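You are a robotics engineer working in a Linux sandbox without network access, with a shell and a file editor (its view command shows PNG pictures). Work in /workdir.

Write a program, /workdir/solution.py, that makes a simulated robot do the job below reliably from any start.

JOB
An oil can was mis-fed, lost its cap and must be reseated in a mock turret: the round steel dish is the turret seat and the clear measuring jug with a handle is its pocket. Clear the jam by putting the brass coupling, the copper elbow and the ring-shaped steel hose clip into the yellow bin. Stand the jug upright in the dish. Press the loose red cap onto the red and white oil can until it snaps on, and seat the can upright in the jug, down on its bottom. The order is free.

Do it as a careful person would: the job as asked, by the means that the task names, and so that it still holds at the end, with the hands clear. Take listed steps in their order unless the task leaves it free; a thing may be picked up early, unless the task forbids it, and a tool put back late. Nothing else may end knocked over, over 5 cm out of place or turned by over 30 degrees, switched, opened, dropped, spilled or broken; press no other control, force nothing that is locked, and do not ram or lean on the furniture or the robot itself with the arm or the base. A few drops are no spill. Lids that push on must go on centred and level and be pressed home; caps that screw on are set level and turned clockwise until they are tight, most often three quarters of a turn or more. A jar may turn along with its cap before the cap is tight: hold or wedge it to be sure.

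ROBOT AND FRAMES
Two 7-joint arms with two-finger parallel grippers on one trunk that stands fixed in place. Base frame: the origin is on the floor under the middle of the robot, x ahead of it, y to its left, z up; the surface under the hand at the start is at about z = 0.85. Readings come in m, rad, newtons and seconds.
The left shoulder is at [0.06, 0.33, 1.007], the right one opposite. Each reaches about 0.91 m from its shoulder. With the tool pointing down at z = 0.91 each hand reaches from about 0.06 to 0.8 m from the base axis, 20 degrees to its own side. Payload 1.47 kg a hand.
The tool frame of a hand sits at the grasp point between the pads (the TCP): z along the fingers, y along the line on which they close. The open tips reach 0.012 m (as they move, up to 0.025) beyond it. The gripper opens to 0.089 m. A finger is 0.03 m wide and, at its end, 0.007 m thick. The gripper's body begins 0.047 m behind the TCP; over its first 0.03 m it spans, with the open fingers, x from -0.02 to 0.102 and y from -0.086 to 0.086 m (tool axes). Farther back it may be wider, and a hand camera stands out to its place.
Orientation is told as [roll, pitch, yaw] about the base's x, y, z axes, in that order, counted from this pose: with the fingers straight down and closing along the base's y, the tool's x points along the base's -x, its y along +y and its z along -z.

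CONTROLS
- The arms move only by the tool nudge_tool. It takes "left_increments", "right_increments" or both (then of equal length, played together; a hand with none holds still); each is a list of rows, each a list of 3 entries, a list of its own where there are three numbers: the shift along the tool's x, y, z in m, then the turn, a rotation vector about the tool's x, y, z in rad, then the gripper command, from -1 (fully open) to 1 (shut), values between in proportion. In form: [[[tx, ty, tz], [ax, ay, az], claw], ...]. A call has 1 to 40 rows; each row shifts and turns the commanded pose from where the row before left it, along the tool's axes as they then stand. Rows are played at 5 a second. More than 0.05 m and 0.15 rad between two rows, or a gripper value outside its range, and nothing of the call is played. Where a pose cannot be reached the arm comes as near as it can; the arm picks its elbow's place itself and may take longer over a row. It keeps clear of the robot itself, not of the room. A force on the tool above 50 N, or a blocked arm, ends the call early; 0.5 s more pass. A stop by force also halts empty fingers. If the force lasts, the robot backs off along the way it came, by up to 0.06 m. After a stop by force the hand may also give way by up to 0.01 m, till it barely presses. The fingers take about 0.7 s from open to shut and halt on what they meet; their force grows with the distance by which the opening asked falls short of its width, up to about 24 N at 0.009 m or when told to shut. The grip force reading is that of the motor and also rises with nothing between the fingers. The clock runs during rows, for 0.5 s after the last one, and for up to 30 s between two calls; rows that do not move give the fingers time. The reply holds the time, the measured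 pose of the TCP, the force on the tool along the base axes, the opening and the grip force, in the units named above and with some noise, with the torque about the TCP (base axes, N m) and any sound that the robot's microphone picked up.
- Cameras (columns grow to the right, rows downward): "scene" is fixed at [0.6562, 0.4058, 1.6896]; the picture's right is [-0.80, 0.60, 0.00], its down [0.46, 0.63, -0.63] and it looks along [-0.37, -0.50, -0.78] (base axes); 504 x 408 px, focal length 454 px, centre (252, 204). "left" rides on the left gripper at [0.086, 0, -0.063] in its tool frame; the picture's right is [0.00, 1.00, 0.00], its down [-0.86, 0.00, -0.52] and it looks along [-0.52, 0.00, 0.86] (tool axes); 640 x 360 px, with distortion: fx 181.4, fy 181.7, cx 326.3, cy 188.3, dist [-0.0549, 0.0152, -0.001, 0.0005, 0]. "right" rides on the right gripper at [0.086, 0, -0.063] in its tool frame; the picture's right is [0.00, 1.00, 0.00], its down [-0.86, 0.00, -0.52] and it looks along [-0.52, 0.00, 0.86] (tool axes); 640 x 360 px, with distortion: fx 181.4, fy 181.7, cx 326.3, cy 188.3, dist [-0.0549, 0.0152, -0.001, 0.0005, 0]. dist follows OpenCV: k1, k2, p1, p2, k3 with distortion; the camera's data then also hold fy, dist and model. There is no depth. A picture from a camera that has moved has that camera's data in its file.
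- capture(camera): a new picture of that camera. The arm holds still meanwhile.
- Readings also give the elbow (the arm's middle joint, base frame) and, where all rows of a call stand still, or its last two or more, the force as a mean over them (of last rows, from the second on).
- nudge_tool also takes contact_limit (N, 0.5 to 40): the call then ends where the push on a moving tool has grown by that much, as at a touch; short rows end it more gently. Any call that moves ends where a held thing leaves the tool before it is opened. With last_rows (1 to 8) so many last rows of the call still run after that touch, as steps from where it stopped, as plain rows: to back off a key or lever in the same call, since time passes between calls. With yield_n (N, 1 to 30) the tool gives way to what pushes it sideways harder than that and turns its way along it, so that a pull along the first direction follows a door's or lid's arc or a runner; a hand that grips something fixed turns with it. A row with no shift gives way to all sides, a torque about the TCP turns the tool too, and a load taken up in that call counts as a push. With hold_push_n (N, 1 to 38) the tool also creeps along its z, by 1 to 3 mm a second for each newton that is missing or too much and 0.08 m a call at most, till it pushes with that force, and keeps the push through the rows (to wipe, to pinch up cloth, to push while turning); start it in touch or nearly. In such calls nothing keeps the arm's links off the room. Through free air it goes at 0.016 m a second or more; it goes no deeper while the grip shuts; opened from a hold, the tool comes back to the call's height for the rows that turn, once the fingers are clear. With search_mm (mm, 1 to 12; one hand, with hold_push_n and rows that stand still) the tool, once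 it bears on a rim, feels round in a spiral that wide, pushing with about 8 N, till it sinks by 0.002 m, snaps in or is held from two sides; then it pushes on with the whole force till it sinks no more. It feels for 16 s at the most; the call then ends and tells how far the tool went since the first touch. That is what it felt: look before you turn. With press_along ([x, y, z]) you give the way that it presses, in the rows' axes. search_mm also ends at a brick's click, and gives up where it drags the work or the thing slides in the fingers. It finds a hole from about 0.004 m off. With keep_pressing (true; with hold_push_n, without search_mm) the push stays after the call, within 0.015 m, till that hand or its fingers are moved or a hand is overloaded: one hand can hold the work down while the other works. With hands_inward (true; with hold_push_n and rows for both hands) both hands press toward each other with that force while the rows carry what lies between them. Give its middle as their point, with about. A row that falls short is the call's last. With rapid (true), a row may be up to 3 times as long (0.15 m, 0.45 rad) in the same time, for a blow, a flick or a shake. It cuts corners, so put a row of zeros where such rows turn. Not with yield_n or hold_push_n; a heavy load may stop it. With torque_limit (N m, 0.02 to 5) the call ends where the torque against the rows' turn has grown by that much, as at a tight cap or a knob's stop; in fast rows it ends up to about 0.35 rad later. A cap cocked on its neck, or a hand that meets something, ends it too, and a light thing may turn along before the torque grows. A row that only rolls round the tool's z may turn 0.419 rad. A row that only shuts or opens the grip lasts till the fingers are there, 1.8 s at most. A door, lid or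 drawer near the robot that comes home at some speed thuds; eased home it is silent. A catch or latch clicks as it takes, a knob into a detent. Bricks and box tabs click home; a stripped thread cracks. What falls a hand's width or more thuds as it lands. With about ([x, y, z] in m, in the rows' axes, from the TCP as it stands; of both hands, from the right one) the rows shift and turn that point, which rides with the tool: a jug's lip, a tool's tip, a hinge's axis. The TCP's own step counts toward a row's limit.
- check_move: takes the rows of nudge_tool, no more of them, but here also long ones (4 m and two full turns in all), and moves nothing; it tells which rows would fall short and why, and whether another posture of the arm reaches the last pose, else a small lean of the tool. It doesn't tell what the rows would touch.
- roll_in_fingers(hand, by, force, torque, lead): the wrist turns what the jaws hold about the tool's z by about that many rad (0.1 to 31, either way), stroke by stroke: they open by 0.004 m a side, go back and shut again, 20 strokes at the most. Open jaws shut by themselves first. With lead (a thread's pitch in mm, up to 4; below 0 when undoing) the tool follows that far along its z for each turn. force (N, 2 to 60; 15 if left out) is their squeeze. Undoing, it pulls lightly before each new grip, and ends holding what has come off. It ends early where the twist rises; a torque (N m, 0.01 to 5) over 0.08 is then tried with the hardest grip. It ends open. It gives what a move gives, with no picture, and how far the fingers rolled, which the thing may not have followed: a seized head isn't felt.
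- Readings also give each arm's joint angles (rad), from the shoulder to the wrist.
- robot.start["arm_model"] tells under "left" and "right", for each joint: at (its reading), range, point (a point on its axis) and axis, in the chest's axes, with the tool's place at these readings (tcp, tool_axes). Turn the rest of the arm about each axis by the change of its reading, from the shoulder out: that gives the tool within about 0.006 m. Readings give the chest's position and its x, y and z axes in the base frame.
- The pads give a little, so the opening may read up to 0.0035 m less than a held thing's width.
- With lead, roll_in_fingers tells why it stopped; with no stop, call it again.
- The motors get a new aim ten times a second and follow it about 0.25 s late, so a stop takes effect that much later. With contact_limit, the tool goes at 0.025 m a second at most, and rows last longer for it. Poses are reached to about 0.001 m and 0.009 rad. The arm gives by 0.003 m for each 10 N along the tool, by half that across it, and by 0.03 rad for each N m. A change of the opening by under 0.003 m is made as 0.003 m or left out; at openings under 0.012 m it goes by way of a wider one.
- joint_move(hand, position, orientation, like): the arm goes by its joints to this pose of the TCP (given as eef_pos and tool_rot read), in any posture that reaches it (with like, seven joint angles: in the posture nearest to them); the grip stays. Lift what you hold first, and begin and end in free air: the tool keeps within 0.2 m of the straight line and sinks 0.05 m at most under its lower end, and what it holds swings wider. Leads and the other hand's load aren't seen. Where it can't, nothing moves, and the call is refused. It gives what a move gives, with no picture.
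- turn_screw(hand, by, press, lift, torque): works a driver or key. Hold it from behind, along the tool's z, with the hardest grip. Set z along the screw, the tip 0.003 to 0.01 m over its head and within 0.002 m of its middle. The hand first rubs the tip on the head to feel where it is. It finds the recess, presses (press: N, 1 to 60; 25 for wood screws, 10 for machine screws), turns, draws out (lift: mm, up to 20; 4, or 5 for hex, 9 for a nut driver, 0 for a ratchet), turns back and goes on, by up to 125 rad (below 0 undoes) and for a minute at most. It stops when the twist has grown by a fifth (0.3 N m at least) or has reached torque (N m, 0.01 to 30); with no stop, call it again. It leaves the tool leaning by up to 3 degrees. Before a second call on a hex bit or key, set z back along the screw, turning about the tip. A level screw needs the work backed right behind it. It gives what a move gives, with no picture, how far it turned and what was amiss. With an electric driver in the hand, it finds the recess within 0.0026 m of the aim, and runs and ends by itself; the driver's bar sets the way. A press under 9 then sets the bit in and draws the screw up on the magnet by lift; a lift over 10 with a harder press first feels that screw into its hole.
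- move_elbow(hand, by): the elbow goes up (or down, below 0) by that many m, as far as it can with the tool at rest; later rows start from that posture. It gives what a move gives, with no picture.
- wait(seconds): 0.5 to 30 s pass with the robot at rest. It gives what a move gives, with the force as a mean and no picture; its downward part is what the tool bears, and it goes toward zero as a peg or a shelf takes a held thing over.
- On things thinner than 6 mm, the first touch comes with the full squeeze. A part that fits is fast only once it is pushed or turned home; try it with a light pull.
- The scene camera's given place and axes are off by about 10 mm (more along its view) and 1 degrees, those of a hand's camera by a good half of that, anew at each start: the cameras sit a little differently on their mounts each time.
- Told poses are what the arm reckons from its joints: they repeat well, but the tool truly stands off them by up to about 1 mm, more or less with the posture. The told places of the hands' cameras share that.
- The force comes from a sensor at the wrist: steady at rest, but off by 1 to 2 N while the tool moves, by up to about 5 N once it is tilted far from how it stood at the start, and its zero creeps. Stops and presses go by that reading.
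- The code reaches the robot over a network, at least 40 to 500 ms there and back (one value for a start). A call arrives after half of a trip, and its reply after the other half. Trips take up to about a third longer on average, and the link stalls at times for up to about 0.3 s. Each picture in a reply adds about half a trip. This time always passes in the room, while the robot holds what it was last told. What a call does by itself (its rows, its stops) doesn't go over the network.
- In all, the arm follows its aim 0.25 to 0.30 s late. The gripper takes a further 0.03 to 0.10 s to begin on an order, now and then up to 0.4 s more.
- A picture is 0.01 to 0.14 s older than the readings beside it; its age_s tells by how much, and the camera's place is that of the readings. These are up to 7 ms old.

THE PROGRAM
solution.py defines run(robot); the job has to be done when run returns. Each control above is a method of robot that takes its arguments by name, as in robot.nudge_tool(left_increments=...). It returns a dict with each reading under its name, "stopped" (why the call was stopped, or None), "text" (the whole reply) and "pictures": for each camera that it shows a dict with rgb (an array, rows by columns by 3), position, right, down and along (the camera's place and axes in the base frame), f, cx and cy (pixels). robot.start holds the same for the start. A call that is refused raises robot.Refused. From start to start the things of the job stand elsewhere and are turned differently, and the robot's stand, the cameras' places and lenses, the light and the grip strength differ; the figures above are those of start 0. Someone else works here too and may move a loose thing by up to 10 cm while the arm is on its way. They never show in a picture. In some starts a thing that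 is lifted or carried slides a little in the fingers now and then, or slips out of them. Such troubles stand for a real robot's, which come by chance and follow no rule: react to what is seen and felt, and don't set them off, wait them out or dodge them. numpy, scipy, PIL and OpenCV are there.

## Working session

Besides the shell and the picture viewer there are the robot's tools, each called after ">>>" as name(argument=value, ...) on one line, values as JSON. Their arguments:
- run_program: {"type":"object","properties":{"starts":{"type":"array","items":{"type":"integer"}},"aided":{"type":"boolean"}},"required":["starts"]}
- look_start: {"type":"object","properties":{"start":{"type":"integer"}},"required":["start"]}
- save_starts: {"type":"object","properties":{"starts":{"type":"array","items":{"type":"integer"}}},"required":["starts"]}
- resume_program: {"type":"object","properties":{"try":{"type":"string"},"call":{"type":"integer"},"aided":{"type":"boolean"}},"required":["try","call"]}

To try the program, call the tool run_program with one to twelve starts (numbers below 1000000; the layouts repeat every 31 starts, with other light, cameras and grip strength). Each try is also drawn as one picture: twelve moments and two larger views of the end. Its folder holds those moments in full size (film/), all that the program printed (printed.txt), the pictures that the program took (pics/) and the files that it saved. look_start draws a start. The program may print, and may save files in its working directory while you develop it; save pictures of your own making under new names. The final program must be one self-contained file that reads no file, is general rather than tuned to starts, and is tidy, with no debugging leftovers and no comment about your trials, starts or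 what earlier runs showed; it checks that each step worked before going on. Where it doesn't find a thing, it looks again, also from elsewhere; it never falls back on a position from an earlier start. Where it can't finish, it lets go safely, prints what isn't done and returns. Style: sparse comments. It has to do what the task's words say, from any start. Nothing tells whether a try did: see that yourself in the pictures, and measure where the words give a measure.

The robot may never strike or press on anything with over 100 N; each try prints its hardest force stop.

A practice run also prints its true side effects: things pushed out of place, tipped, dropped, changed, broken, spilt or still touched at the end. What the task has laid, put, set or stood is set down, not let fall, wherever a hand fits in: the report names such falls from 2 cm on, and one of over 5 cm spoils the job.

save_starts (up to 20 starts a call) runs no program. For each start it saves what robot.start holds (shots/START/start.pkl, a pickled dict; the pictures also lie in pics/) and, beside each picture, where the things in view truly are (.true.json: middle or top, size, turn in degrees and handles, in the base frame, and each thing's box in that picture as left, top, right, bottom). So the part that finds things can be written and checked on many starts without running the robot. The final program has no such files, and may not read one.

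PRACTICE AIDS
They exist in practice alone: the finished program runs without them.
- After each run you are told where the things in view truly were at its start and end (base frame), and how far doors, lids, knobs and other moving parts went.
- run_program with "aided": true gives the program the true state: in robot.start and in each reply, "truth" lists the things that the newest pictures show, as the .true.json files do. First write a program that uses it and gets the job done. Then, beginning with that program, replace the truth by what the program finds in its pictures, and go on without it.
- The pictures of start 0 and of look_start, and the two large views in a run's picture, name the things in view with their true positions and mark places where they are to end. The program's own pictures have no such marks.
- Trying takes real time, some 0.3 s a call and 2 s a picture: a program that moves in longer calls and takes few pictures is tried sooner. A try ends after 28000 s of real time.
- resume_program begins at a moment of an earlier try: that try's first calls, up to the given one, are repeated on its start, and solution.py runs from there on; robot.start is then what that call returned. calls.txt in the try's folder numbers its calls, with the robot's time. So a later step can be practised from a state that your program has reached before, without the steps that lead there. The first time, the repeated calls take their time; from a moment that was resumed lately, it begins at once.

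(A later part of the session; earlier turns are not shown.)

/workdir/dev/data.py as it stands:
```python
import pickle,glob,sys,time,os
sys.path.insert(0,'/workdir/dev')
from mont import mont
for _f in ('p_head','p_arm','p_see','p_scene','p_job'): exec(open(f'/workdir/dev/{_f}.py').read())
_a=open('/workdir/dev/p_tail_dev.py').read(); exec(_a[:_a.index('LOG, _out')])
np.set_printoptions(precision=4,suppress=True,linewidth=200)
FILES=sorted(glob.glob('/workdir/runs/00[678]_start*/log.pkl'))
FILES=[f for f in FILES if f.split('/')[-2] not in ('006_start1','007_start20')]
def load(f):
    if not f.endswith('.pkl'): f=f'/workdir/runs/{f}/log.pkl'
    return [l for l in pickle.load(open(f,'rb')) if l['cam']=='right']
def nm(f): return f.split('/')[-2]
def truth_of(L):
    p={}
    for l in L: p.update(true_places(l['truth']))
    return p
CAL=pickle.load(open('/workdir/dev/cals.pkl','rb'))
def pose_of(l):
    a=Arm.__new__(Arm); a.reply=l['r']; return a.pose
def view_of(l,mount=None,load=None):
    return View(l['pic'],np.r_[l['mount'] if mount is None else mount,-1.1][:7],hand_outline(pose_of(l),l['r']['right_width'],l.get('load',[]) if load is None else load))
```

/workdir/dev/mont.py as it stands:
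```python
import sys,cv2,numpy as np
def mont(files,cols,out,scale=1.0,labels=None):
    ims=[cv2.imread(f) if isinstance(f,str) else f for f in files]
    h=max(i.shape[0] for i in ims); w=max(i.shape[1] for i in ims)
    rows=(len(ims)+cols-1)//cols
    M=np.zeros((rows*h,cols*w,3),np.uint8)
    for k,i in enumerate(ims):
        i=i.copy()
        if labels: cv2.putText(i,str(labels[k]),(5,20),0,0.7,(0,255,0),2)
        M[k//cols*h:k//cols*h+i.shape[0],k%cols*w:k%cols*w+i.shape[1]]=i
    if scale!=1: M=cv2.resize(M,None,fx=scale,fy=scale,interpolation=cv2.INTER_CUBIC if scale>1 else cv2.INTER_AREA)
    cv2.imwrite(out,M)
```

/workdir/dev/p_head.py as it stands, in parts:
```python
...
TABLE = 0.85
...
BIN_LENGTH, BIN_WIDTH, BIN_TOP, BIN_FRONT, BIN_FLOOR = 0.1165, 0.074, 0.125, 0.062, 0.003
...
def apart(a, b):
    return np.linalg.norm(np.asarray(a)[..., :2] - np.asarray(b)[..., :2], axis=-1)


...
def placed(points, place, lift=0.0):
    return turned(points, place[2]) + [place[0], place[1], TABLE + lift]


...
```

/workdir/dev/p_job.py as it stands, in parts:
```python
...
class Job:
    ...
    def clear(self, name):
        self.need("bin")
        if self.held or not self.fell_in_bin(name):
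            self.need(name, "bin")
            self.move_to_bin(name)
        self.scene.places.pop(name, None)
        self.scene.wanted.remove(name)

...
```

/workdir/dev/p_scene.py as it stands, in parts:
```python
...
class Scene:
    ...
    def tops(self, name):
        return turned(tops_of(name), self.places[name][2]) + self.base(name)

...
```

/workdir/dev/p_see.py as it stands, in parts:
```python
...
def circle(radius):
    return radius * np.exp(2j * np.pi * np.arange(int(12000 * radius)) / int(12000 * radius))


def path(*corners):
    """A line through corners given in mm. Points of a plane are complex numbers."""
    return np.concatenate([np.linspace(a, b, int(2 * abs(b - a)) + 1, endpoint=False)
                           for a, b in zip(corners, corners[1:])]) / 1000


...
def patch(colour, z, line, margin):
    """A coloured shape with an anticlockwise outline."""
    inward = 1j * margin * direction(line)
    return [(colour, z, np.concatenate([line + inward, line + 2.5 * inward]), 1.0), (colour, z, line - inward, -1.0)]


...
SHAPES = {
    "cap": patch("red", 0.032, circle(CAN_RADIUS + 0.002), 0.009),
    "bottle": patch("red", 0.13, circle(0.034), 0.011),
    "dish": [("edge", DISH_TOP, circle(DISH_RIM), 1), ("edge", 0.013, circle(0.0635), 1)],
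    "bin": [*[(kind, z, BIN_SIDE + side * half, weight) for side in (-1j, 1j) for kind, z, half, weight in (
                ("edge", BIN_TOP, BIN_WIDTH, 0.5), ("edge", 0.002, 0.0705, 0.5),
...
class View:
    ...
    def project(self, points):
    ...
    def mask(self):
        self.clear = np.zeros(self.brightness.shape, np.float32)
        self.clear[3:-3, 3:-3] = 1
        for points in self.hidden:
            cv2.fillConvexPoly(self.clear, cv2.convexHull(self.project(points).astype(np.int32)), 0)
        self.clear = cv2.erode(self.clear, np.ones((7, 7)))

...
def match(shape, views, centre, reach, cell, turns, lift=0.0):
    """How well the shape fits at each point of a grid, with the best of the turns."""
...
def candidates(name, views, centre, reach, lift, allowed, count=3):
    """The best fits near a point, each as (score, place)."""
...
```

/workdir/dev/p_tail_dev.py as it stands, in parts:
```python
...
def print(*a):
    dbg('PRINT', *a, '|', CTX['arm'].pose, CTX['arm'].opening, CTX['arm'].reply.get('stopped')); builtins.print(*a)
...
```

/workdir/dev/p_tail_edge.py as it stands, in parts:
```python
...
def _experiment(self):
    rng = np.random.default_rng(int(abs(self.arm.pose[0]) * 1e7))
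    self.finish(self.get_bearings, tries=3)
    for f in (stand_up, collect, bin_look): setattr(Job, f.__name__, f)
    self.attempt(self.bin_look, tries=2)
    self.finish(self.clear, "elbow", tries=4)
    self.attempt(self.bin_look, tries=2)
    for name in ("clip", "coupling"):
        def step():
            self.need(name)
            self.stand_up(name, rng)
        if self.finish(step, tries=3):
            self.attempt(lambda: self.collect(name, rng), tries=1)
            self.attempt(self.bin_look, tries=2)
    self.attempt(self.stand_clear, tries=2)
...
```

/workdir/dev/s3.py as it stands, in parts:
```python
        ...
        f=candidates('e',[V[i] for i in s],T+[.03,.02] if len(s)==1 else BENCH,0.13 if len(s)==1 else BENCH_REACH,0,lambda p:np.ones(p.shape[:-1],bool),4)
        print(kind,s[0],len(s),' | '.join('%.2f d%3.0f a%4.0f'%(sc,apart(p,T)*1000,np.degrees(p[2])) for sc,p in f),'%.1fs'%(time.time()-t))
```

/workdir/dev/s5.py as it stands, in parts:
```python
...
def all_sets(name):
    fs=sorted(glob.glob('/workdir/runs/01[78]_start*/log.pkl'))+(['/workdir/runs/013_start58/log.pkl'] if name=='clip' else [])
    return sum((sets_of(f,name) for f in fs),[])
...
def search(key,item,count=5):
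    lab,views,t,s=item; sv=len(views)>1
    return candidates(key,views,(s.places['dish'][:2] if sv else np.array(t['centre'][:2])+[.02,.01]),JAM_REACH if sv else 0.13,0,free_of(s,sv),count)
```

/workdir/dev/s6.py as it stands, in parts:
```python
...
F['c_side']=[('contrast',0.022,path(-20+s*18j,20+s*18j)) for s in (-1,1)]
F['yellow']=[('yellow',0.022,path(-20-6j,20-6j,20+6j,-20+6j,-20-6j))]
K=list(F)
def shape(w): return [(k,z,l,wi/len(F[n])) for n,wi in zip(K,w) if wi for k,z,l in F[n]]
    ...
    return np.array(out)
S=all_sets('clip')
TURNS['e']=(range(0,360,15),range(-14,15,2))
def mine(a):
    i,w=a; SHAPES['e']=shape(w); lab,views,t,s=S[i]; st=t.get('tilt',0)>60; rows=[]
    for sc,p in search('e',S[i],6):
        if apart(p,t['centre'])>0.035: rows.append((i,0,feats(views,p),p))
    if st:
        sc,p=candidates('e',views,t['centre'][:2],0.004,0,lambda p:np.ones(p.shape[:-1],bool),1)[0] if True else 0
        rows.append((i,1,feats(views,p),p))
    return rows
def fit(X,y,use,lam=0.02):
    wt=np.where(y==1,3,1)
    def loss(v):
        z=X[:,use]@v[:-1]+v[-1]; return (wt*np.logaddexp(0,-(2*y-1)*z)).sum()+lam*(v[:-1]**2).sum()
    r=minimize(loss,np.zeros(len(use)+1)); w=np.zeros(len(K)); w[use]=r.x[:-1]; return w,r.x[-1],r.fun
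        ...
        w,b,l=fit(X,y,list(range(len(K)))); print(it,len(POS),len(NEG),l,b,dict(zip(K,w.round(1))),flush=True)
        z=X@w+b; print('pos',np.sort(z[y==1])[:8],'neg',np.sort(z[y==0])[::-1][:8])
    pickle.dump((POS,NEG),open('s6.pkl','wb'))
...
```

```bash
cd /workdir/dev; python3 - <<'E'
s=open('s6.py').read()
s=s.replace("        sc,p=candidates('e',views,t['centre'][:2],0.004,0,lambda p:np.ones(p.shape[:-1],bool),1)[0] if True else 0\n","""        yaw=np.radians(t['yaw'])+np.radians([*range(-8,9,4),*range(172,189,4)])
        sc,pl=match(SHAPES['e'],views,t['centre'][:2],0.005,0.001,yaw); p=pl[np.unravel_index(sc.argmax(),sc.shape)]
""")
s=s.replace("print('pos',np.sort(z[y==1])[:8],","print('pos',[(S[POS[j][0]][0],z[j].round(1)) for j in np.argsort(z[y==1])[:8]],")
open('s6.py','w').write(s)
E
python3 - <<'E'
import sys; sys.path.insert(0,'/workdir/dev')
import os; os.chdir('/workdir/dev')
from s5 import *
for lab,v,t,s in all_sets('clip'):
    if len(v)>1: print(lab,t)
E
time OMP_NUM_THREADS=1 python3 s6.py
```

```text
017_start0:s25 {'name': 'hose clip', 'centre': [0.581, -0.475, 0.856], 'size': [0.042, 0.049, 0.012], 'yaw': -63.0, 'tilt': 0, 'foot_top_z': [0.85, 0.862]}
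017_start1:s25 {'name': 'hose clip', 'centre': [0.413, -0.002, 0.856], 'size': [0.042, 0.049, 0.012], 'yaw': 176.0, 'tilt': 0, 'foot_top_z': [0.85, 0.862]}
017_start3:s25 {'name': 'hose clip', 'centre': [0.632, -0.309, 0.874], 'size': [0.042, 0.049, 0.012], 'yaw': -170.0, 'tilt': 92, 'foot_top_z': [0.849, 0.899]}
017_start4:s25 {'name': 'hose clip', 'centre': [0.582, -0.385, 0.874], 'size': [0.042, 0.049, 0.012], 'yaw': 156.0, 'tilt': 92, 'foot_top_z': [0.849, 0.899]}
017_start5:s25 {'name': 'hose clip', 'centre': [0.601, -0.246, 0.856], 'size': [0.042, 0.049, 0.012], 'yaw': 102.0, 'tilt': 0, 'foot_top_z': [0.85, 0.862]}
018_start10:s18 {'name': 'hose clip', 'centre': [0.45, -0.328, 0.869], 'size': [0.042, 0.049, 0.012], 'yaw': 76.0, 'tilt': 91, 'foot_top_z': [0.839, 0.898]}
018_start19:s18 {'name': 'hose clip', 'centre': [0.424, -0.345, 0.869], 'size': [0.042, 0.049, 0.012], 'yaw': 101.0, 'tilt': 91, 'foot_top_z': [0.839, 0.898]}
018_start21:s18 {'name': 'hose clip', 'centre': [0.628, -0.348, 0.869], 'size': [0.042, 0.049, 0.012], 'yaw': -135.0, 'tilt': 91, 'foot_top_z': [0.839, 0.898]}
018_start22:s18 {'name': 'hose clip', 'centre': [0.449, -0.155, 0.869], 'size': [0.042, 0.049, 0.012], 'yaw': 105.0, 'tilt': 91, 'foot_top_z': [0.839, 0.898]}
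018_start24:s18 {'name': 'hose clip', 'centre': [0.373, -0.124, 0.869], 'size': [0.042, 0.049, 0.012], 'yaw': 99.0, 'tilt': 91, 'foot_top_z': [0.839, 0.898]}
018_start28:s18 {'name': 'hose clip', 'centre': [0.534, -0.198, 0.869], 'size': [0.042, 0.049, 0.012], 'yaw': 20.0, 'tilt': 91, 'foot_top_z': [0.839, 0.898]}
018_start29:s18 {'name': 'hose clip', 'centre': [0.6, -0.122, 0.869], 'size': [0.042, 0.049, 0.012], 'yaw': 21.0, 'tilt': 91, 'foot_top_z': [0.839, 0.898]}
018_start6:s18 {'name': 'hose clip', 'centre': [0.585, -0.287, 0.869], 'size': [0.042, 0.049, 0.012], 'yaw': 16.0, 'tilt': 91, 'foot_top_z': [0.839, 0.898]}
013_start58:s20 {'name': 'hose clip', 'centre': [0.559, -0.415, 0.869], 'size': [0.042, 0.049, 0.012], 'yaw': -136.0, 'tilt': 91, 'foot_top_z': [0.839, 0.898]}
013_start58:s27 {'name': 'hose clip', 'centre': [0.559, -0.415, 0.869], 'size': [0.042, 0.049, 0.012], 'yaw': -136.0, 'tilt': 91, 'foot_top_z': [0.839, 0.898]}
013_start58:s36 {'name': 'hose clip', 'centre': [0.559, -0.415, 0.869], 'size': [0.042, 0.049, 0.012], 'yaw': -136.0, 'tilt': 91, 'foot_top_z': [0.839, 0.898]}
013_start58:s43 {'name': 'hose clip', 'centre': [0.559, -0.415, 0.869], 'size': [0.042, 0.049, 0.012], 'yaw': -136.0, 'tilt': 91, 'foot_top_z': [0.839, 0.898]}
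0 66 458 37.80747825900324 -9.806758456015595 {'edge_top': np.float64(-1.6), 'edge_up': np.float64(-0.8), 'edge_mid': np.float64(2.7), 'edge_low': np.float64(-0.4), 'edge_ends': np.float64(7.4), 'edge_ext': np.float64(1.2), 'edge_ring': np.float64(-6.9), 'line_top': np.float64(4.0), 'line_up': np.float64(-1.2), 'line_mid': np.float64(0.8), 'line_low': np.float64(-0.4), 'line_ends': np.float64(6.4), 'line_ext': np.float64(-5.0), 'line_ring': np.float64(2.7), 'c_up': np.float64(1.0), 'c_mid': np.float64(1.7), 'c_low': np.float64(2.7), 'c_house': np.float64(10.9), 'c_r32': np.float64(0.0), 'c_r45': np.float64(-5.0), 'c_ext': np.float64(7.0), 'c_side': np.float64(-0.5), 'yellow': np.float64(0.6)}
pos [('018_start21:22', np.float64(-1.6)), ('018_start21:23', np.float64(-0.3)), ('018_start6:19', np.float64(0.1)), ('018_start6:20', np.float64(0.6)), ('013_start58:12', np.float64(1.3)), ('018_start22:s18', np.float64(1.5)), ('018_start29:22', np.float64(1.7)), ('017_start4:s25', np.float64(1.7))] neg [0.7834 0.7073 0.4274 0.3157 0.2821 0.1542 0.049  0.0358]
1 66 862 124.85367708480031 -16.398872371358443 {'edge_top': np.float64(0.6), 'edge_up': np.float64(-9.6), 'edge_mid': np.float64(4.0), 'edge_low': np.float64(0.9), 'edge_ends': np.float64(0.7), 'edge_ext': np.float64(0.6), 'edge_ring': np.float64(-0.9), 'line_top': np.float64(1.5), 'line_up': np.float64(-2.8), 'line_mid': np.float64(4.3), 'line_low': np.float64(-0.5), 'line_ends': np.float64(1.0), 'line_ext': np.float64(-4.3), 'line_ring': np.float64(4.1), 'c_up': np.float64(12.0), 'c_mid': np.float64(5.6), 'c_low': np.float64(9.8), 'c_house': np.float64(10.2), 'c_r32': np.float64(-8.0), 'c_r45': np.float64(-9.8), 'c_ext': np.float64(-1.1), 'c_side': np.float64(-6.7), 'yellow': np.float64(-0.8)}
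pos [('018_start22:s18', np.float64(-3.9)), ('018_start21:22', np.float64(-3.3)), ('018_start21:23', np.float64(-1.3)), ('018_start19:21', np.float64(-1.2)), ('017_start4:s25', np.float64(-0.6)), ('018_start28:s18', np.float64(-0.4)), ('018_start6:20', np.float64(-0.2)), ('018_start24:23', np.float64(-0.1))] neg [1.6298 1.0911 0.9112 0.8395 0.7596 0.7551 0.7526 0.7402]
2 66 1213 189.85762941476696 -15.782380790944575 {'edge_top': np.float64(1.3), 'edge_up': np.float64(-4.3), 'edge_mid': np.float64(3.0), 'edge_low': np.float64(-0.9), 'edge_ends': np.float64(1.0), 'edge_ext': np.float64(0.5), 'edge_ring': np.float64(-1.6), 'line_top': np.float64(-0.5), 'line_up': np.float64(-1.3), 'line_mid': np.float64(2.4), 'line_low': np.float64(-1.2), 'line_ends': np.float64(2.8), 'line_ext': np.float64(-4.1), 'line_ring': np.float64(7.8), 'c_up': np.float64(11.6), 'c_mid': np.float64(-1.9), 'c_low': np.float64(11.9), 'c_house': np.float64(8.6), 'c_r32': np.float64(-8.5), 'c_r45': np.float64(-6.3), 'c_ext': np.float64(-3.5), 'c_side': np.float64(-2.2), 'yellow': np.float64(-1.1)}
pos [('018_start22:s18', np.float64(-7.2)), ('018_start6:20', np.float64(-3.4)), ('018_start21:22', np.float64(-2.4)), ('018_start21:23', np.float64(-1.9)), ('018_start24:s18', np.float64(-1.9)), ('017_start4:s25', np.float64(-1.6)), ('018_start6:19', np.float64(-1.5)), ('018_start10:22', np.float64(-0.9))] neg [3.4539 1.9515 1.3689 1.2856 1.1329 1.0408 1.0034 0.7258]
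428.0 b -10.5 {'c_low': np.float64(15.1)} pos [-6.4 -4.6 -3.2 -2.4] neg [0.9 0.8 0.6 0.6]
341.5 b -10.4 {'c_low': np.float64(21.3), 'c_ext': np.float64(-10.8)} pos [-6.4 -4.5 -3.1 -2.2] neg [2.7 2.4 2.4 2. ]
308.1 b -11.8 {'c_low': np.float64(23.0), 'c_ext': np.float64(-10.3), 'line_ends': np.float64(2.1)} pos [-7.3 -5.1 -2.9 -2.3] neg [2.7 2.4 2.3 1.8]
276.4 b -10.7 {'c_low': np.float64(24.0), 'c_ext': np.float64(-4.2), 'line_ends': np.float64(3.0), 'c_r32': np.float64(-11.7)} pos [-8.3 -4.6 -2.7 -2.6] neg [4.2 3.5 1.6 1.4]
257.7 b -10.5 {'c_low': np.float64(21.3), 'c_ext': np.float64(-4.7), 'line_ends': np.float64(4.5), 'c_r32': np.float64(-10.0), 'line_mid': np.float64(2.7)} pos [-8.3 -4.4 -2.2 -2. ] neg [3.8 3.4 2.  1.7]
240.8 b -14.3 {'c_low': np.float64(15.5), 'c_ext': np.float64(-5.2), 'line_ends': np.float64(4.4), 'c_r32': np.float64(-9.9), 'line_mid': np.float64(3.2), 'c_house': np.float64(10.9)} pos [-9.2 -4.1 -2.4 -1.9] neg [3.6 3.  1.7 1.5]
227.9 b -15.3 {'c_low': np.float64(10.9), 'c_ext': np.float64(-5.8), 'line_ends': np.float64(4.7), 'c_r32': np.float64(-12.1), 'line_mid': np.float64(3.3), 'c_house': np.float64(11.5), 'c_up': np.float64(7.7)} pos [-7.9 -4.7 -2.4 -1.9] neg [2.9 2.3 2.  1.4]
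219.7 b -15.3 {'c_low': np.float64(10.6), 'c_ext': np.float64(-4.8), 'line_ends': np.float64(4.2), 'c_r32': np.float64(-14.2), 'line_mid': np.float64(4.2), 'c_house': np.float64(9.9), 'c_up': np.float64(10.9), 'edge_up': np.float64(-1.8)} pos [-6.8 -4.4 -2.4 -1.7] neg [3.  2.1 1.4 1.4]
213.3 b -15.3 {'c_low': np.float64(10.0), 'c_ext': np.float64(-4.0), 'line_ends': np.float64(3.9), 'c_r32': np.float64(-15.0), 'line_mid': np.float64(4.7), 'c_house': np.float64(9.3), 'c_up': np.float64(12.0), 'edge_up': np.float64(-1.9), 'line_ext': np.float64(-4.2)} pos [-6.6 -4.1 -2.  -1.8] neg [3.3 1.5 1.5 1.5]
real	2m32.362s
user	4m18.576s
sys	0m3.705s
```

```bash
cd /workdir/dev; cat > s7.py <<'E'
from s6 import *
POS,NEG=pickle.load(open('s6.pkl','rb'))
X=np.array([r[2] for r in POS+NEG]); y=np.array([r[1] for r in POS+NEG]); R=POS+NEG
w,b,l=fit(X,y,list(range(len(K)))); z=X@w+b
ims=[];lab=[];seen=set()
def crop(j):
    i,_,_,p=R[j]; name,views,t,s=S[i]; P=np.array([*p[:2],TABLE+.02])
    key=(i,int(p[0]*50),int(p[1]*50))
    if key in seen: return
    seen.add(key)
    v=min([v for v in views if v.clear[tuple(np.clip(v.project(P[None])[0][::-1].astype(int),0,[359,639]))]] or views,key=lambda v:np.linalg.norm(v.position-P))
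    px=v.project(P[None])[0]; r=int(181*0.06/((P-v.position)@v.axes[:,2]))+4
    c=cv2.getRectSubPix(np.ascontiguousarray(v.picture['rgb'][...,::-1]),(2*r,2*r),tuple(map(float,px)))
    c=cv2.resize(c,(160,160),interpolation=cv2.INTER_CUBIC); cv2.putText(c,name[9:],(3,152),0,0.5,(0,255,255),1)
    ims.append(c); lab.append('%.1f'%z[j])
for j in np.argsort(z[:len(POS)])[:16]: crop(j)
for j in len(POS)+np.argsort(-z[len(POS):]):
    if len(ims)<48: crop(j)
mont(ims,8,'m1.png',labels=lab)
E
python3 s7.py
```

```text
(no output)
```

View /workdir/dev/m1.png

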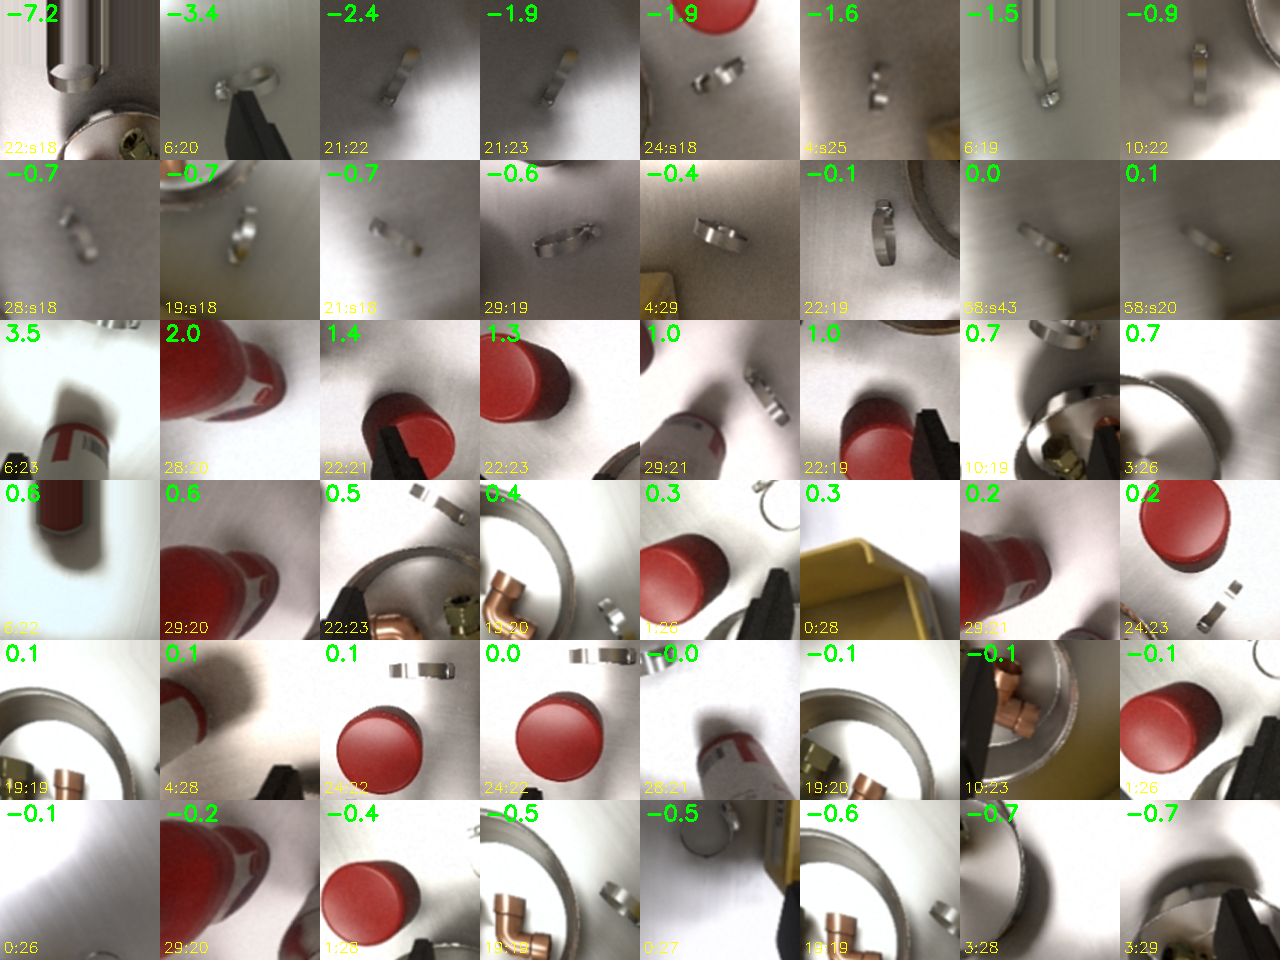

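```bash
cd /workdir/dev; cat > s8.py <<'E'
from s5 import *
SHAPES['c2']=[("edge", 0.047, circle(0.0145), 1), *patch("brass", 0.047, circle(0.0145), 0.003)]
SHAPES['c3']=[("edge", 0.047, circle(0.0145), .6),("edge", 0.047, circle(0.008), .4), ("brass",0.047,circle(0.011),1),("brass",0.047,circle(0.024),-1)]
for it in all_sets('coupling'):
    t=it[2]
    print(it[0],t['tilt'],*[' || '+' | '.join('%.2f d%3.0f'%(sc,apart(p,t['centre'])*1000) for sc,p in search(k,it,2)) for k in ('coupling','c2','c3')])
E
OMP_NUM_THREADS=1 python3 s8.py
python3 - <<'E'
s=open('/workdir/dev/s6.py').read()
s=s.replace("S=all_sets('clip')\n","""S=all_sets('clip')
for lab,views,t,s in S:
    for v in views:
        v.hidden+=[np.vstack([s.tops(n),s.tops(n)*[1,1,0]+[0,0,TABLE]]) for n in s.places]; v.mask()
""")
s=s.replace("F['yellow']","F['c_flat']=[('contrast',0.007,path(-16-3j,16-3j,16+3j,-16+3j,-16-3j))]\nF['yellow']")
open('/workdir/dev/s6.py','w').write(s)
E
OMP_NUM_THREADS=1 python3 s6.py | sed 's/np.float64//g'; python3 s7.py
```

```text
017_start1:s41 90  || 0.38 d  4 | 0.31 d 16  || 0.44 d  6 | 0.37 d 89  || 0.46 d  5 | 0.19 d292
017_start1:42 90  || 0.29 d 17 | 0.28 d 13  || 0.64 d  0 | 0.19 d 81  || 0.50 d  0 | 0.23 d 84
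017_start1:43 90  || 0.22 d  2 | 0.22 d131  || 0.34 d 96 | 0.29 d 12  || 0.35 d  4 | 0.23 d117
017_start1:44 90  || 0.25 d  8 | 0.18 d144  || 0.57 d  1 | 0.32 d 92  || 0.69 d  1 | 0.23 d117
017_start1:45 90  || 0.30 d 11 | 0.24 d 16  || 0.66 d  1 | 0.27 d 91  || 0.52 d  1 | 0.21 d116
017_start1:46 90  || 0.33 d 10 | 0.31 d 18  || 0.72 d  1 | 0.20 d 82  || 0.58 d  1 | 0.23 d 86
017_start2:s38 90  || 0.17 d 17 | 0.17 d 11  || 0.46 d  2 | 0.17 d473  || 0.48 d  1 | 0.13 d352
017_start2:39 90  || 0.32 d  5 | 0.27 d 25  || 0.56 d  2 | 0.20 d 83  || 0.57 d  1 | 0.16 d 82
017_start2:40 90  || 0.31 d 12 | 0.26 d 22  || 0.64 d  1 | 0.24 d142  || 0.76 d  2 | 0.22 d143
017_start2:41 90  || 0.34 d 17 | 0.30 d 11  || 0.74 d  1 | 0.23 d170  || 0.66 d  1 | 0.21 d106
017_start2:42 90  || 0.32 d  8 | 0.16 d151  || 0.55 d  1 | 0.23 d168  || 0.64 d  1 | 0.16 d170
017_start2:43 90  || 0.37 d 10 | 0.29 d 15  || 0.78 d  0 | 0.24 d171  || 0.78 d  0 | 0.22 d101
017_start3:s41 90  || 0.32 d  4 | 0.30 d 16  || 0.48 d  5 | 0.17 d501  || 0.47 d  4 | 0.21 d493
017_start3:42 90  || 0.35 d 10 | 0.33 d 14  || 0.86 d  1 | 0.28 d147  || 0.95 d  1 | 0.17 d148
017_start3:43 90  || 0.22 d 10 | 0.21 d 13  || 0.41 d  2 | 0.22 d 94  || 0.44 d  1 | 0.24 d 97
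017_start3:44 90  || 0.30 d 14 | 0.28 d  8  || 0.70 d  1 | 0.24 d 88  || 0.73 d  2 | 0.14 d 70
017_start3:45 90  || 0.32 d  6 | 0.29 d 14  || 0.67 d  1 | 0.32 d 86  || 0.79 d  1 | 0.18 d156
017_start3:46 90  || 0.30 d 12 | 0.29 d 10  || 0.78 d  2 | 0.20 d137  || 0.72 d  2 | 0.22 d 89
017_start4:s44 90  || 0.28 d  4 | 0.26 d 26  || 0.52 d  3 | 0.26 d334  || 0.57 d  1 | 0.20 d405
017_start4:45 90  || 0.35 d  5 | 0.28 d 17  || 0.62 d  1 | 0.19 d 99  || 0.65 d  1 | 0.18 d 97
017_start4:46 90  || 0.21 d  7 | 0.19 d165  || 0.20 d 19 | 0.21 d114  || 0.25 d 13 | 0.11 d103
017_start4:47 90  || 0.32 d  8 | 0.28 d 17  || 0.76 d  1 | 0.16 d 99  || 0.76 d  1 | 0.15 d 98
017_start4:48 90  || 0.32 d 12 | 0.22 d122  || 0.73 d  1 | 0.23 d115  || 0.78 d  1 | 0.25 d116
017_start4:49 90  || 0.35 d  8 | 0.27 d 17  || 0.80 d  1 | 0.19 d113  || 0.78 d  1 | 0.22 d116
017_start5:s41 90  || 0.37 d  8 | 0.24 d177  || 0.47 d  3 | 0.35 d327  || 0.59 d  1 | 0.26 d 70
017_start5:42 90  || 0.29 d 13 | 0.26 d 11  || 0.70 d  1 | 0.27 d156  || 0.69 d  0 | 0.21 d 94
017_start5:43 90  || 0.32 d  3 | 0.23 d 24  || 0.55 d  1 | 0.23 d 65  || 0.55 d  1 | 0.16 d 64
017_start5:44 90  || 0.38 d 11 | 0.32 d 19  || 0.88 d  1 | 0.32 d159  || 0.81 d  1 | 0.22 d106
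017_start5:45 90  || 0.32 d  7 | 0.26 d 22  || 0.66 d  3 | 0.26 d152  || 0.67 d  0 | 0.16 d 68
017_start5:46 90  || 0.36 d 12 | 0.31 d 17  || 0.87 d  1 | 0.27 d158  || 0.78 d  1 | 0.24 d110
0 66 413 24.036241105345656 -9.370980860547157 {'edge_top': (-3.4), 'edge_up': (-1.4), 'edge_mid': (0.4), 'edge_low': (0.7), 'edge_ends': (5.5), 'edge_ext': (1.5), 'edge_ring': (-2.6), 'line_top': (4.7), 'line_up': (1.8), 'line_mid': (-0.4), 'line_low': (0.5), 'line_ends': (6.2), 'line_ext': (-2.3), 'line_ring': (3.0), 'c_up': (4.5), 'c_mid': (6.2), 'c_low': (6.8), 'c_house': (7.5), 'c_r32': (1.4), 'c_r45': (-0.2), 'c_ext': (5.2), 'c_side': (2.2), 'c_flat': (-1.9), 'yellow': (7.6)}
pos [('018_start6:19', (-0.6)), ('018_start21:22', (0.3)), ('018_start21:23', (1.3)), ('018_start6:20', (1.4)), ('018_start22:s18', (1.5)), ('017_start4:s25', (2.4)), ('018_start19:s18', (3.0)), ('018_start29:22', (3.0))] neg [ 0.4527  0.059   0.0124 -0.2944 -0.5063 -0.6853 -0.6877 -0.864 ]
1 66 720 65.33481262898468 -10.3186129521622 {'edge_top': (0.7), 'edge_up': (-2.9), 'edge_mid': (-1.1), 'edge_low': (1.2), 'edge_ends': (0.9), 'edge_ext': (0.2), 'edge_ring': (1.0), 'line_top': (0.9), 'line_up': (2.3), 'line_mid': (-0.5), 'line_low': (2.0), 'line_ends': (3.0), 'line_ext': (-4.3), 'line_ring': (4.9), 'c_up': (15.0), 'c_mid': (8.9), 'c_low': (6.2), 'c_house': (8.7), 'c_r32': (-3.3), 'c_r45': (-6.6), 'c_ext': (2.3), 'c_side': (-4.6), 'c_flat': (-4.8), 'yellow': (9.3)}
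pos [('018_start6:19', (-1.8)), ('018_start6:20', (-0.7)), ('018_start21:22', (-0.5)), ('017_start4:s25', (-0.4)), ('018_start22:s18', (-0.0)), ('018_start21:s18', (0.2)), ('018_start21:23', (0.3)), ('017_start3:30', (1.2))] neg [2.7016 1.4934 1.473  1.3064 0.3958 0.0966 0.0767 0.0428]
2 66 988 79.28018169313458 -15.298268990335982 {'edge_top': (2.5), 'edge_up': (-2.2), 'edge_mid': (-4.2), 'edge_low': (3.3), 'edge_ends': (1.6), 'edge_ext': (0.1), 'edge_ring': (0.7), 'line_top': (-1.9), 'line_up': (2.8), 'line_mid': (2.1), 'line_low': (-0.8), 'line_ends': (2.6), 'line_ext': (-2.9), 'line_ring': (6.7), 'c_up': (14.0), 'c_mid': (10.3), 'c_low': (7.3), 'c_house': (14.0), 'c_r32': (-4.2), 'c_r45': (-6.4), 'c_ext': (-0.5), 'c_side': (-3.0), 'c_flat': (-10.0), 'yellow': (6.0)}
pos [('018_start6:19', (-2.8)), ('018_start22:s18', (-1.8)), ('018_start6:20', (-1.3)), ('017_start4:s25', (-1.0)), ('018_start21:22', (-0.3)), ('013_start58:s43', (0.5)), ('018_start21:23', (0.9)), ('017_start4:29', (1.0))] neg [ 1.1982  0.612   0.3112  0.1818 -0.1621 -0.2233 -0.2315 -0.2503]
192.7 b -14.8 {'c_low': (25.5)} pos [-9.6 -7.2 -5.2 -1.2] neg [1.9 1.7 1.3 1.2]
163.6 b -14.7 {'c_low': (22.7), 'line_ring': (5.5)} pos [-9.7 -6.7 -5.3 -0.2] neg [1.6 1.5 1.3 1. ]
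141.4 b -14.6 {'c_low': (20.1), 'line_ring': (8.2), 'line_ends': (3.1)} pos [-8.6 -5.6 -5.2 -0.8] neg [0.9 0.8 0.8 0.8]
126.0 b -18.4 {'c_low': (11.9), 'line_ring': (8.9), 'line_ends': (3.3), 'c_house': (12.8)} pos [-10.4  -3.7  -3.5  -0.6] neg [1.2 0.9 0.8 0.7]
117.2 b -18.9 {'c_low': (6.4), 'line_ring': (8.0), 'line_ends': (3.6), 'c_house': (12.3), 'c_up': (7.8)} pos [-8.5 -5.1 -4.4 -0.8] neg [1.2 1.  1.  0.7]
109.8 b -16.1 {'c_low': (7.0), 'line_ring': (8.7), 'line_ends': (3.8), 'c_house': (12.5), 'c_up': (10.5), 'yellow': (5.5)} pos [-7.2 -4.1 -2.7 -1. ] neg [1.7 1.2 1.  0.9]
104.1 b -15.2 {'c_low': (7.1), 'line_ring': (8.1), 'line_ends': (3.7), 'c_house': (12.6), 'c_up': (12.4), 'yellow': (5.6), 'c_r45': (-7.4)} pos [-5.8 -3.4 -2.5 -1.3] neg [1.5 1.3 1.2 1.1]
98.0 b -15.2 {'c_low': (13.0), 'line_ring': (7.5), 'line_ends': (3.5), 'c_house': (13.9), 'c_up': (14.8), 'yellow': (5.5), 'c_r45': (-8.3), 'c_flat': (-9.0)} pos [-3.9 -3.3 -1.8 -0.8] neg [1.2 1.1 1.1 0.6]
93.7 b -15.3 {'c_low': (12.0), 'line_ring': (8.6), 'line_ends': (2.2), 'c_house': (14.1), 'c_up': (14.7), 'yellow': (5.7), 'c_r45': (-9.7), 'c_flat': (-7.7), 'edge_ends': (1.8)} pos [-3.9 -3.1 -1.9 -0.8] neg [1.1 0.4 0.3 0.2]
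```

View /workdir/dev/m1.png

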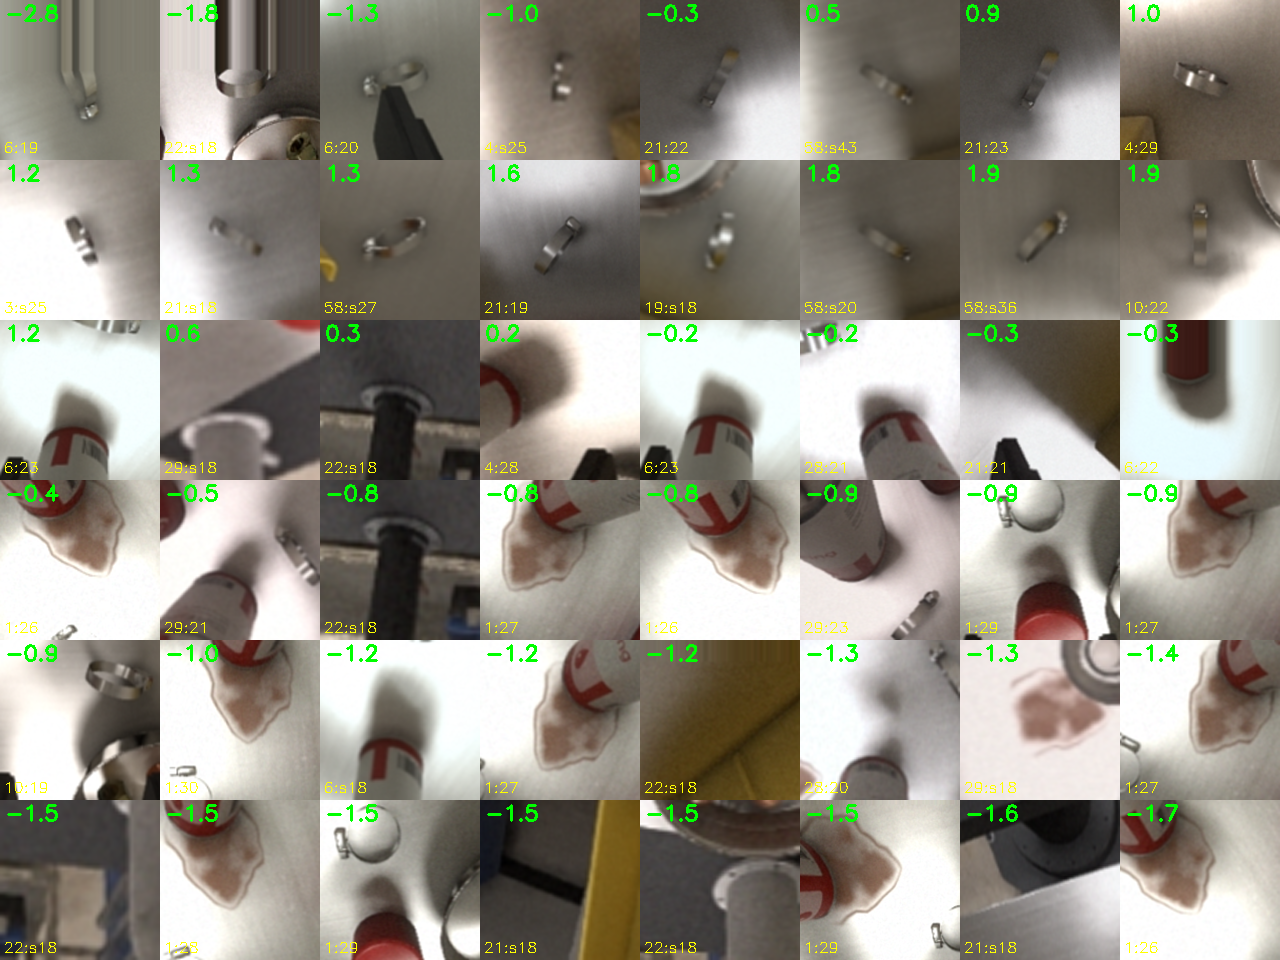

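```bash
cd /workdir/dev; cat > s9.py <<'E'
from data import *
def floor(view,place):
    xs,ys=(np.arange(0.006-h,h-0.006,0.001) for h in (BIN_LENGTH,BIN_WIDTH))
    pts=placed(np.stack(np.broadcast_arrays(xs[:,None],ys,0.0),-1),place,0.01).astype(np.float32)
    rgb=cv2.GaussianBlur(view.picture['rgb'].astype(np.float32),(0,0),0.8)
    return cv2.remap(rgb,view.project(pts),None,cv2.INTER_LINEAR)
def diff(a,b):
    a,b=(np.log(x+20) for x in (a,b)); b=b-np.median(b-a,(0,1))
    k=np.ones((5,5))
    return np.maximum(b-cv2.dilate(a,k),cv2.erode(a,k)-b).max(-1)
ims=[];lab=[]
for f in sorted(glob.glob(f'/workdir/runs/{sys.argv[1]}_start*/log.pkl')):
    L=load(f); T=truth_of(L); B=[l for l in L if l['tag'].startswith('binlook')]
    V=[view_of(l) for l in B]; Fl=[floor(v,T['bin']) for v in V]
    for i in range(len(V)):
        ims.append(Fl[i][...,::-1].astype(np.uint8)); lab.append('')
        if i:
            d=diff(Fl[i-1],Fl[i]); print(nm(f),i,'cam %.1f'%(np.linalg.norm(V[i].position-V[i-1].position)*1000),[int((d>t).sum()) for t in (.04,.06,.08,.1,.15,.2)])
            ims.append(cv2.cvtColor(np.clip(d*1000,0,255).astype(np.uint8),cv2.COLOR_GRAY2BGR)); lab.append('')
    while len(ims)%7: ims.append(ims[-1]*0); lab.append('')
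mont(ims[:35],7,'m1.png',labels=lab)
E
python3 s9.py 017
```

```text
017_start0 1 cam 5.2 [4783, 4200, 3778, 3464, 2895, 2485]
017_start0 2 cam 4.6 [5305, 2350, 894, 174, 42, 9]
017_start1 1 cam 1.6 [5237, 4292, 3768, 3447, 2915, 2579]
017_start1 2 cam 1.9 [669, 221, 90, 31, 3, 0]
017_start1 3 cam 2.1 [929, 254, 96, 55, 24, 10]
017_start2 1 cam 1.0 [5465, 4912, 4451, 4098, 3440, 2770]
017_start2 2 cam 2.1 [9834, 6258, 3990, 2202, 961, 338]
017_start3 1 cam 1.8 [6165, 5466, 4961, 4568, 3826, 3141]
017_start3 2 cam 3.9 [590, 338, 219, 151, 56, 15]
017_start3 3 cam 1.1 [684, 210, 56, 17, 2, 0]
017_start4 1 cam 2.3 [5784, 4947, 4466, 4162, 3496, 2899]
017_start4 2 cam 2.3 [5636, 3656, 2750, 2118, 539, 117]
017_start4 3 cam 1.6 [713, 289, 146, 69, 9, 0]
017_start5 1 cam 4.7 [6392, 5320, 4421, 3663, 3055, 2652]
017_start5 2 cam 3.4 [115, 59, 27, 15, 0, 0]
017_start5 3 cam 3.4 [1430, 268, 27, 14, 1, 0]
```

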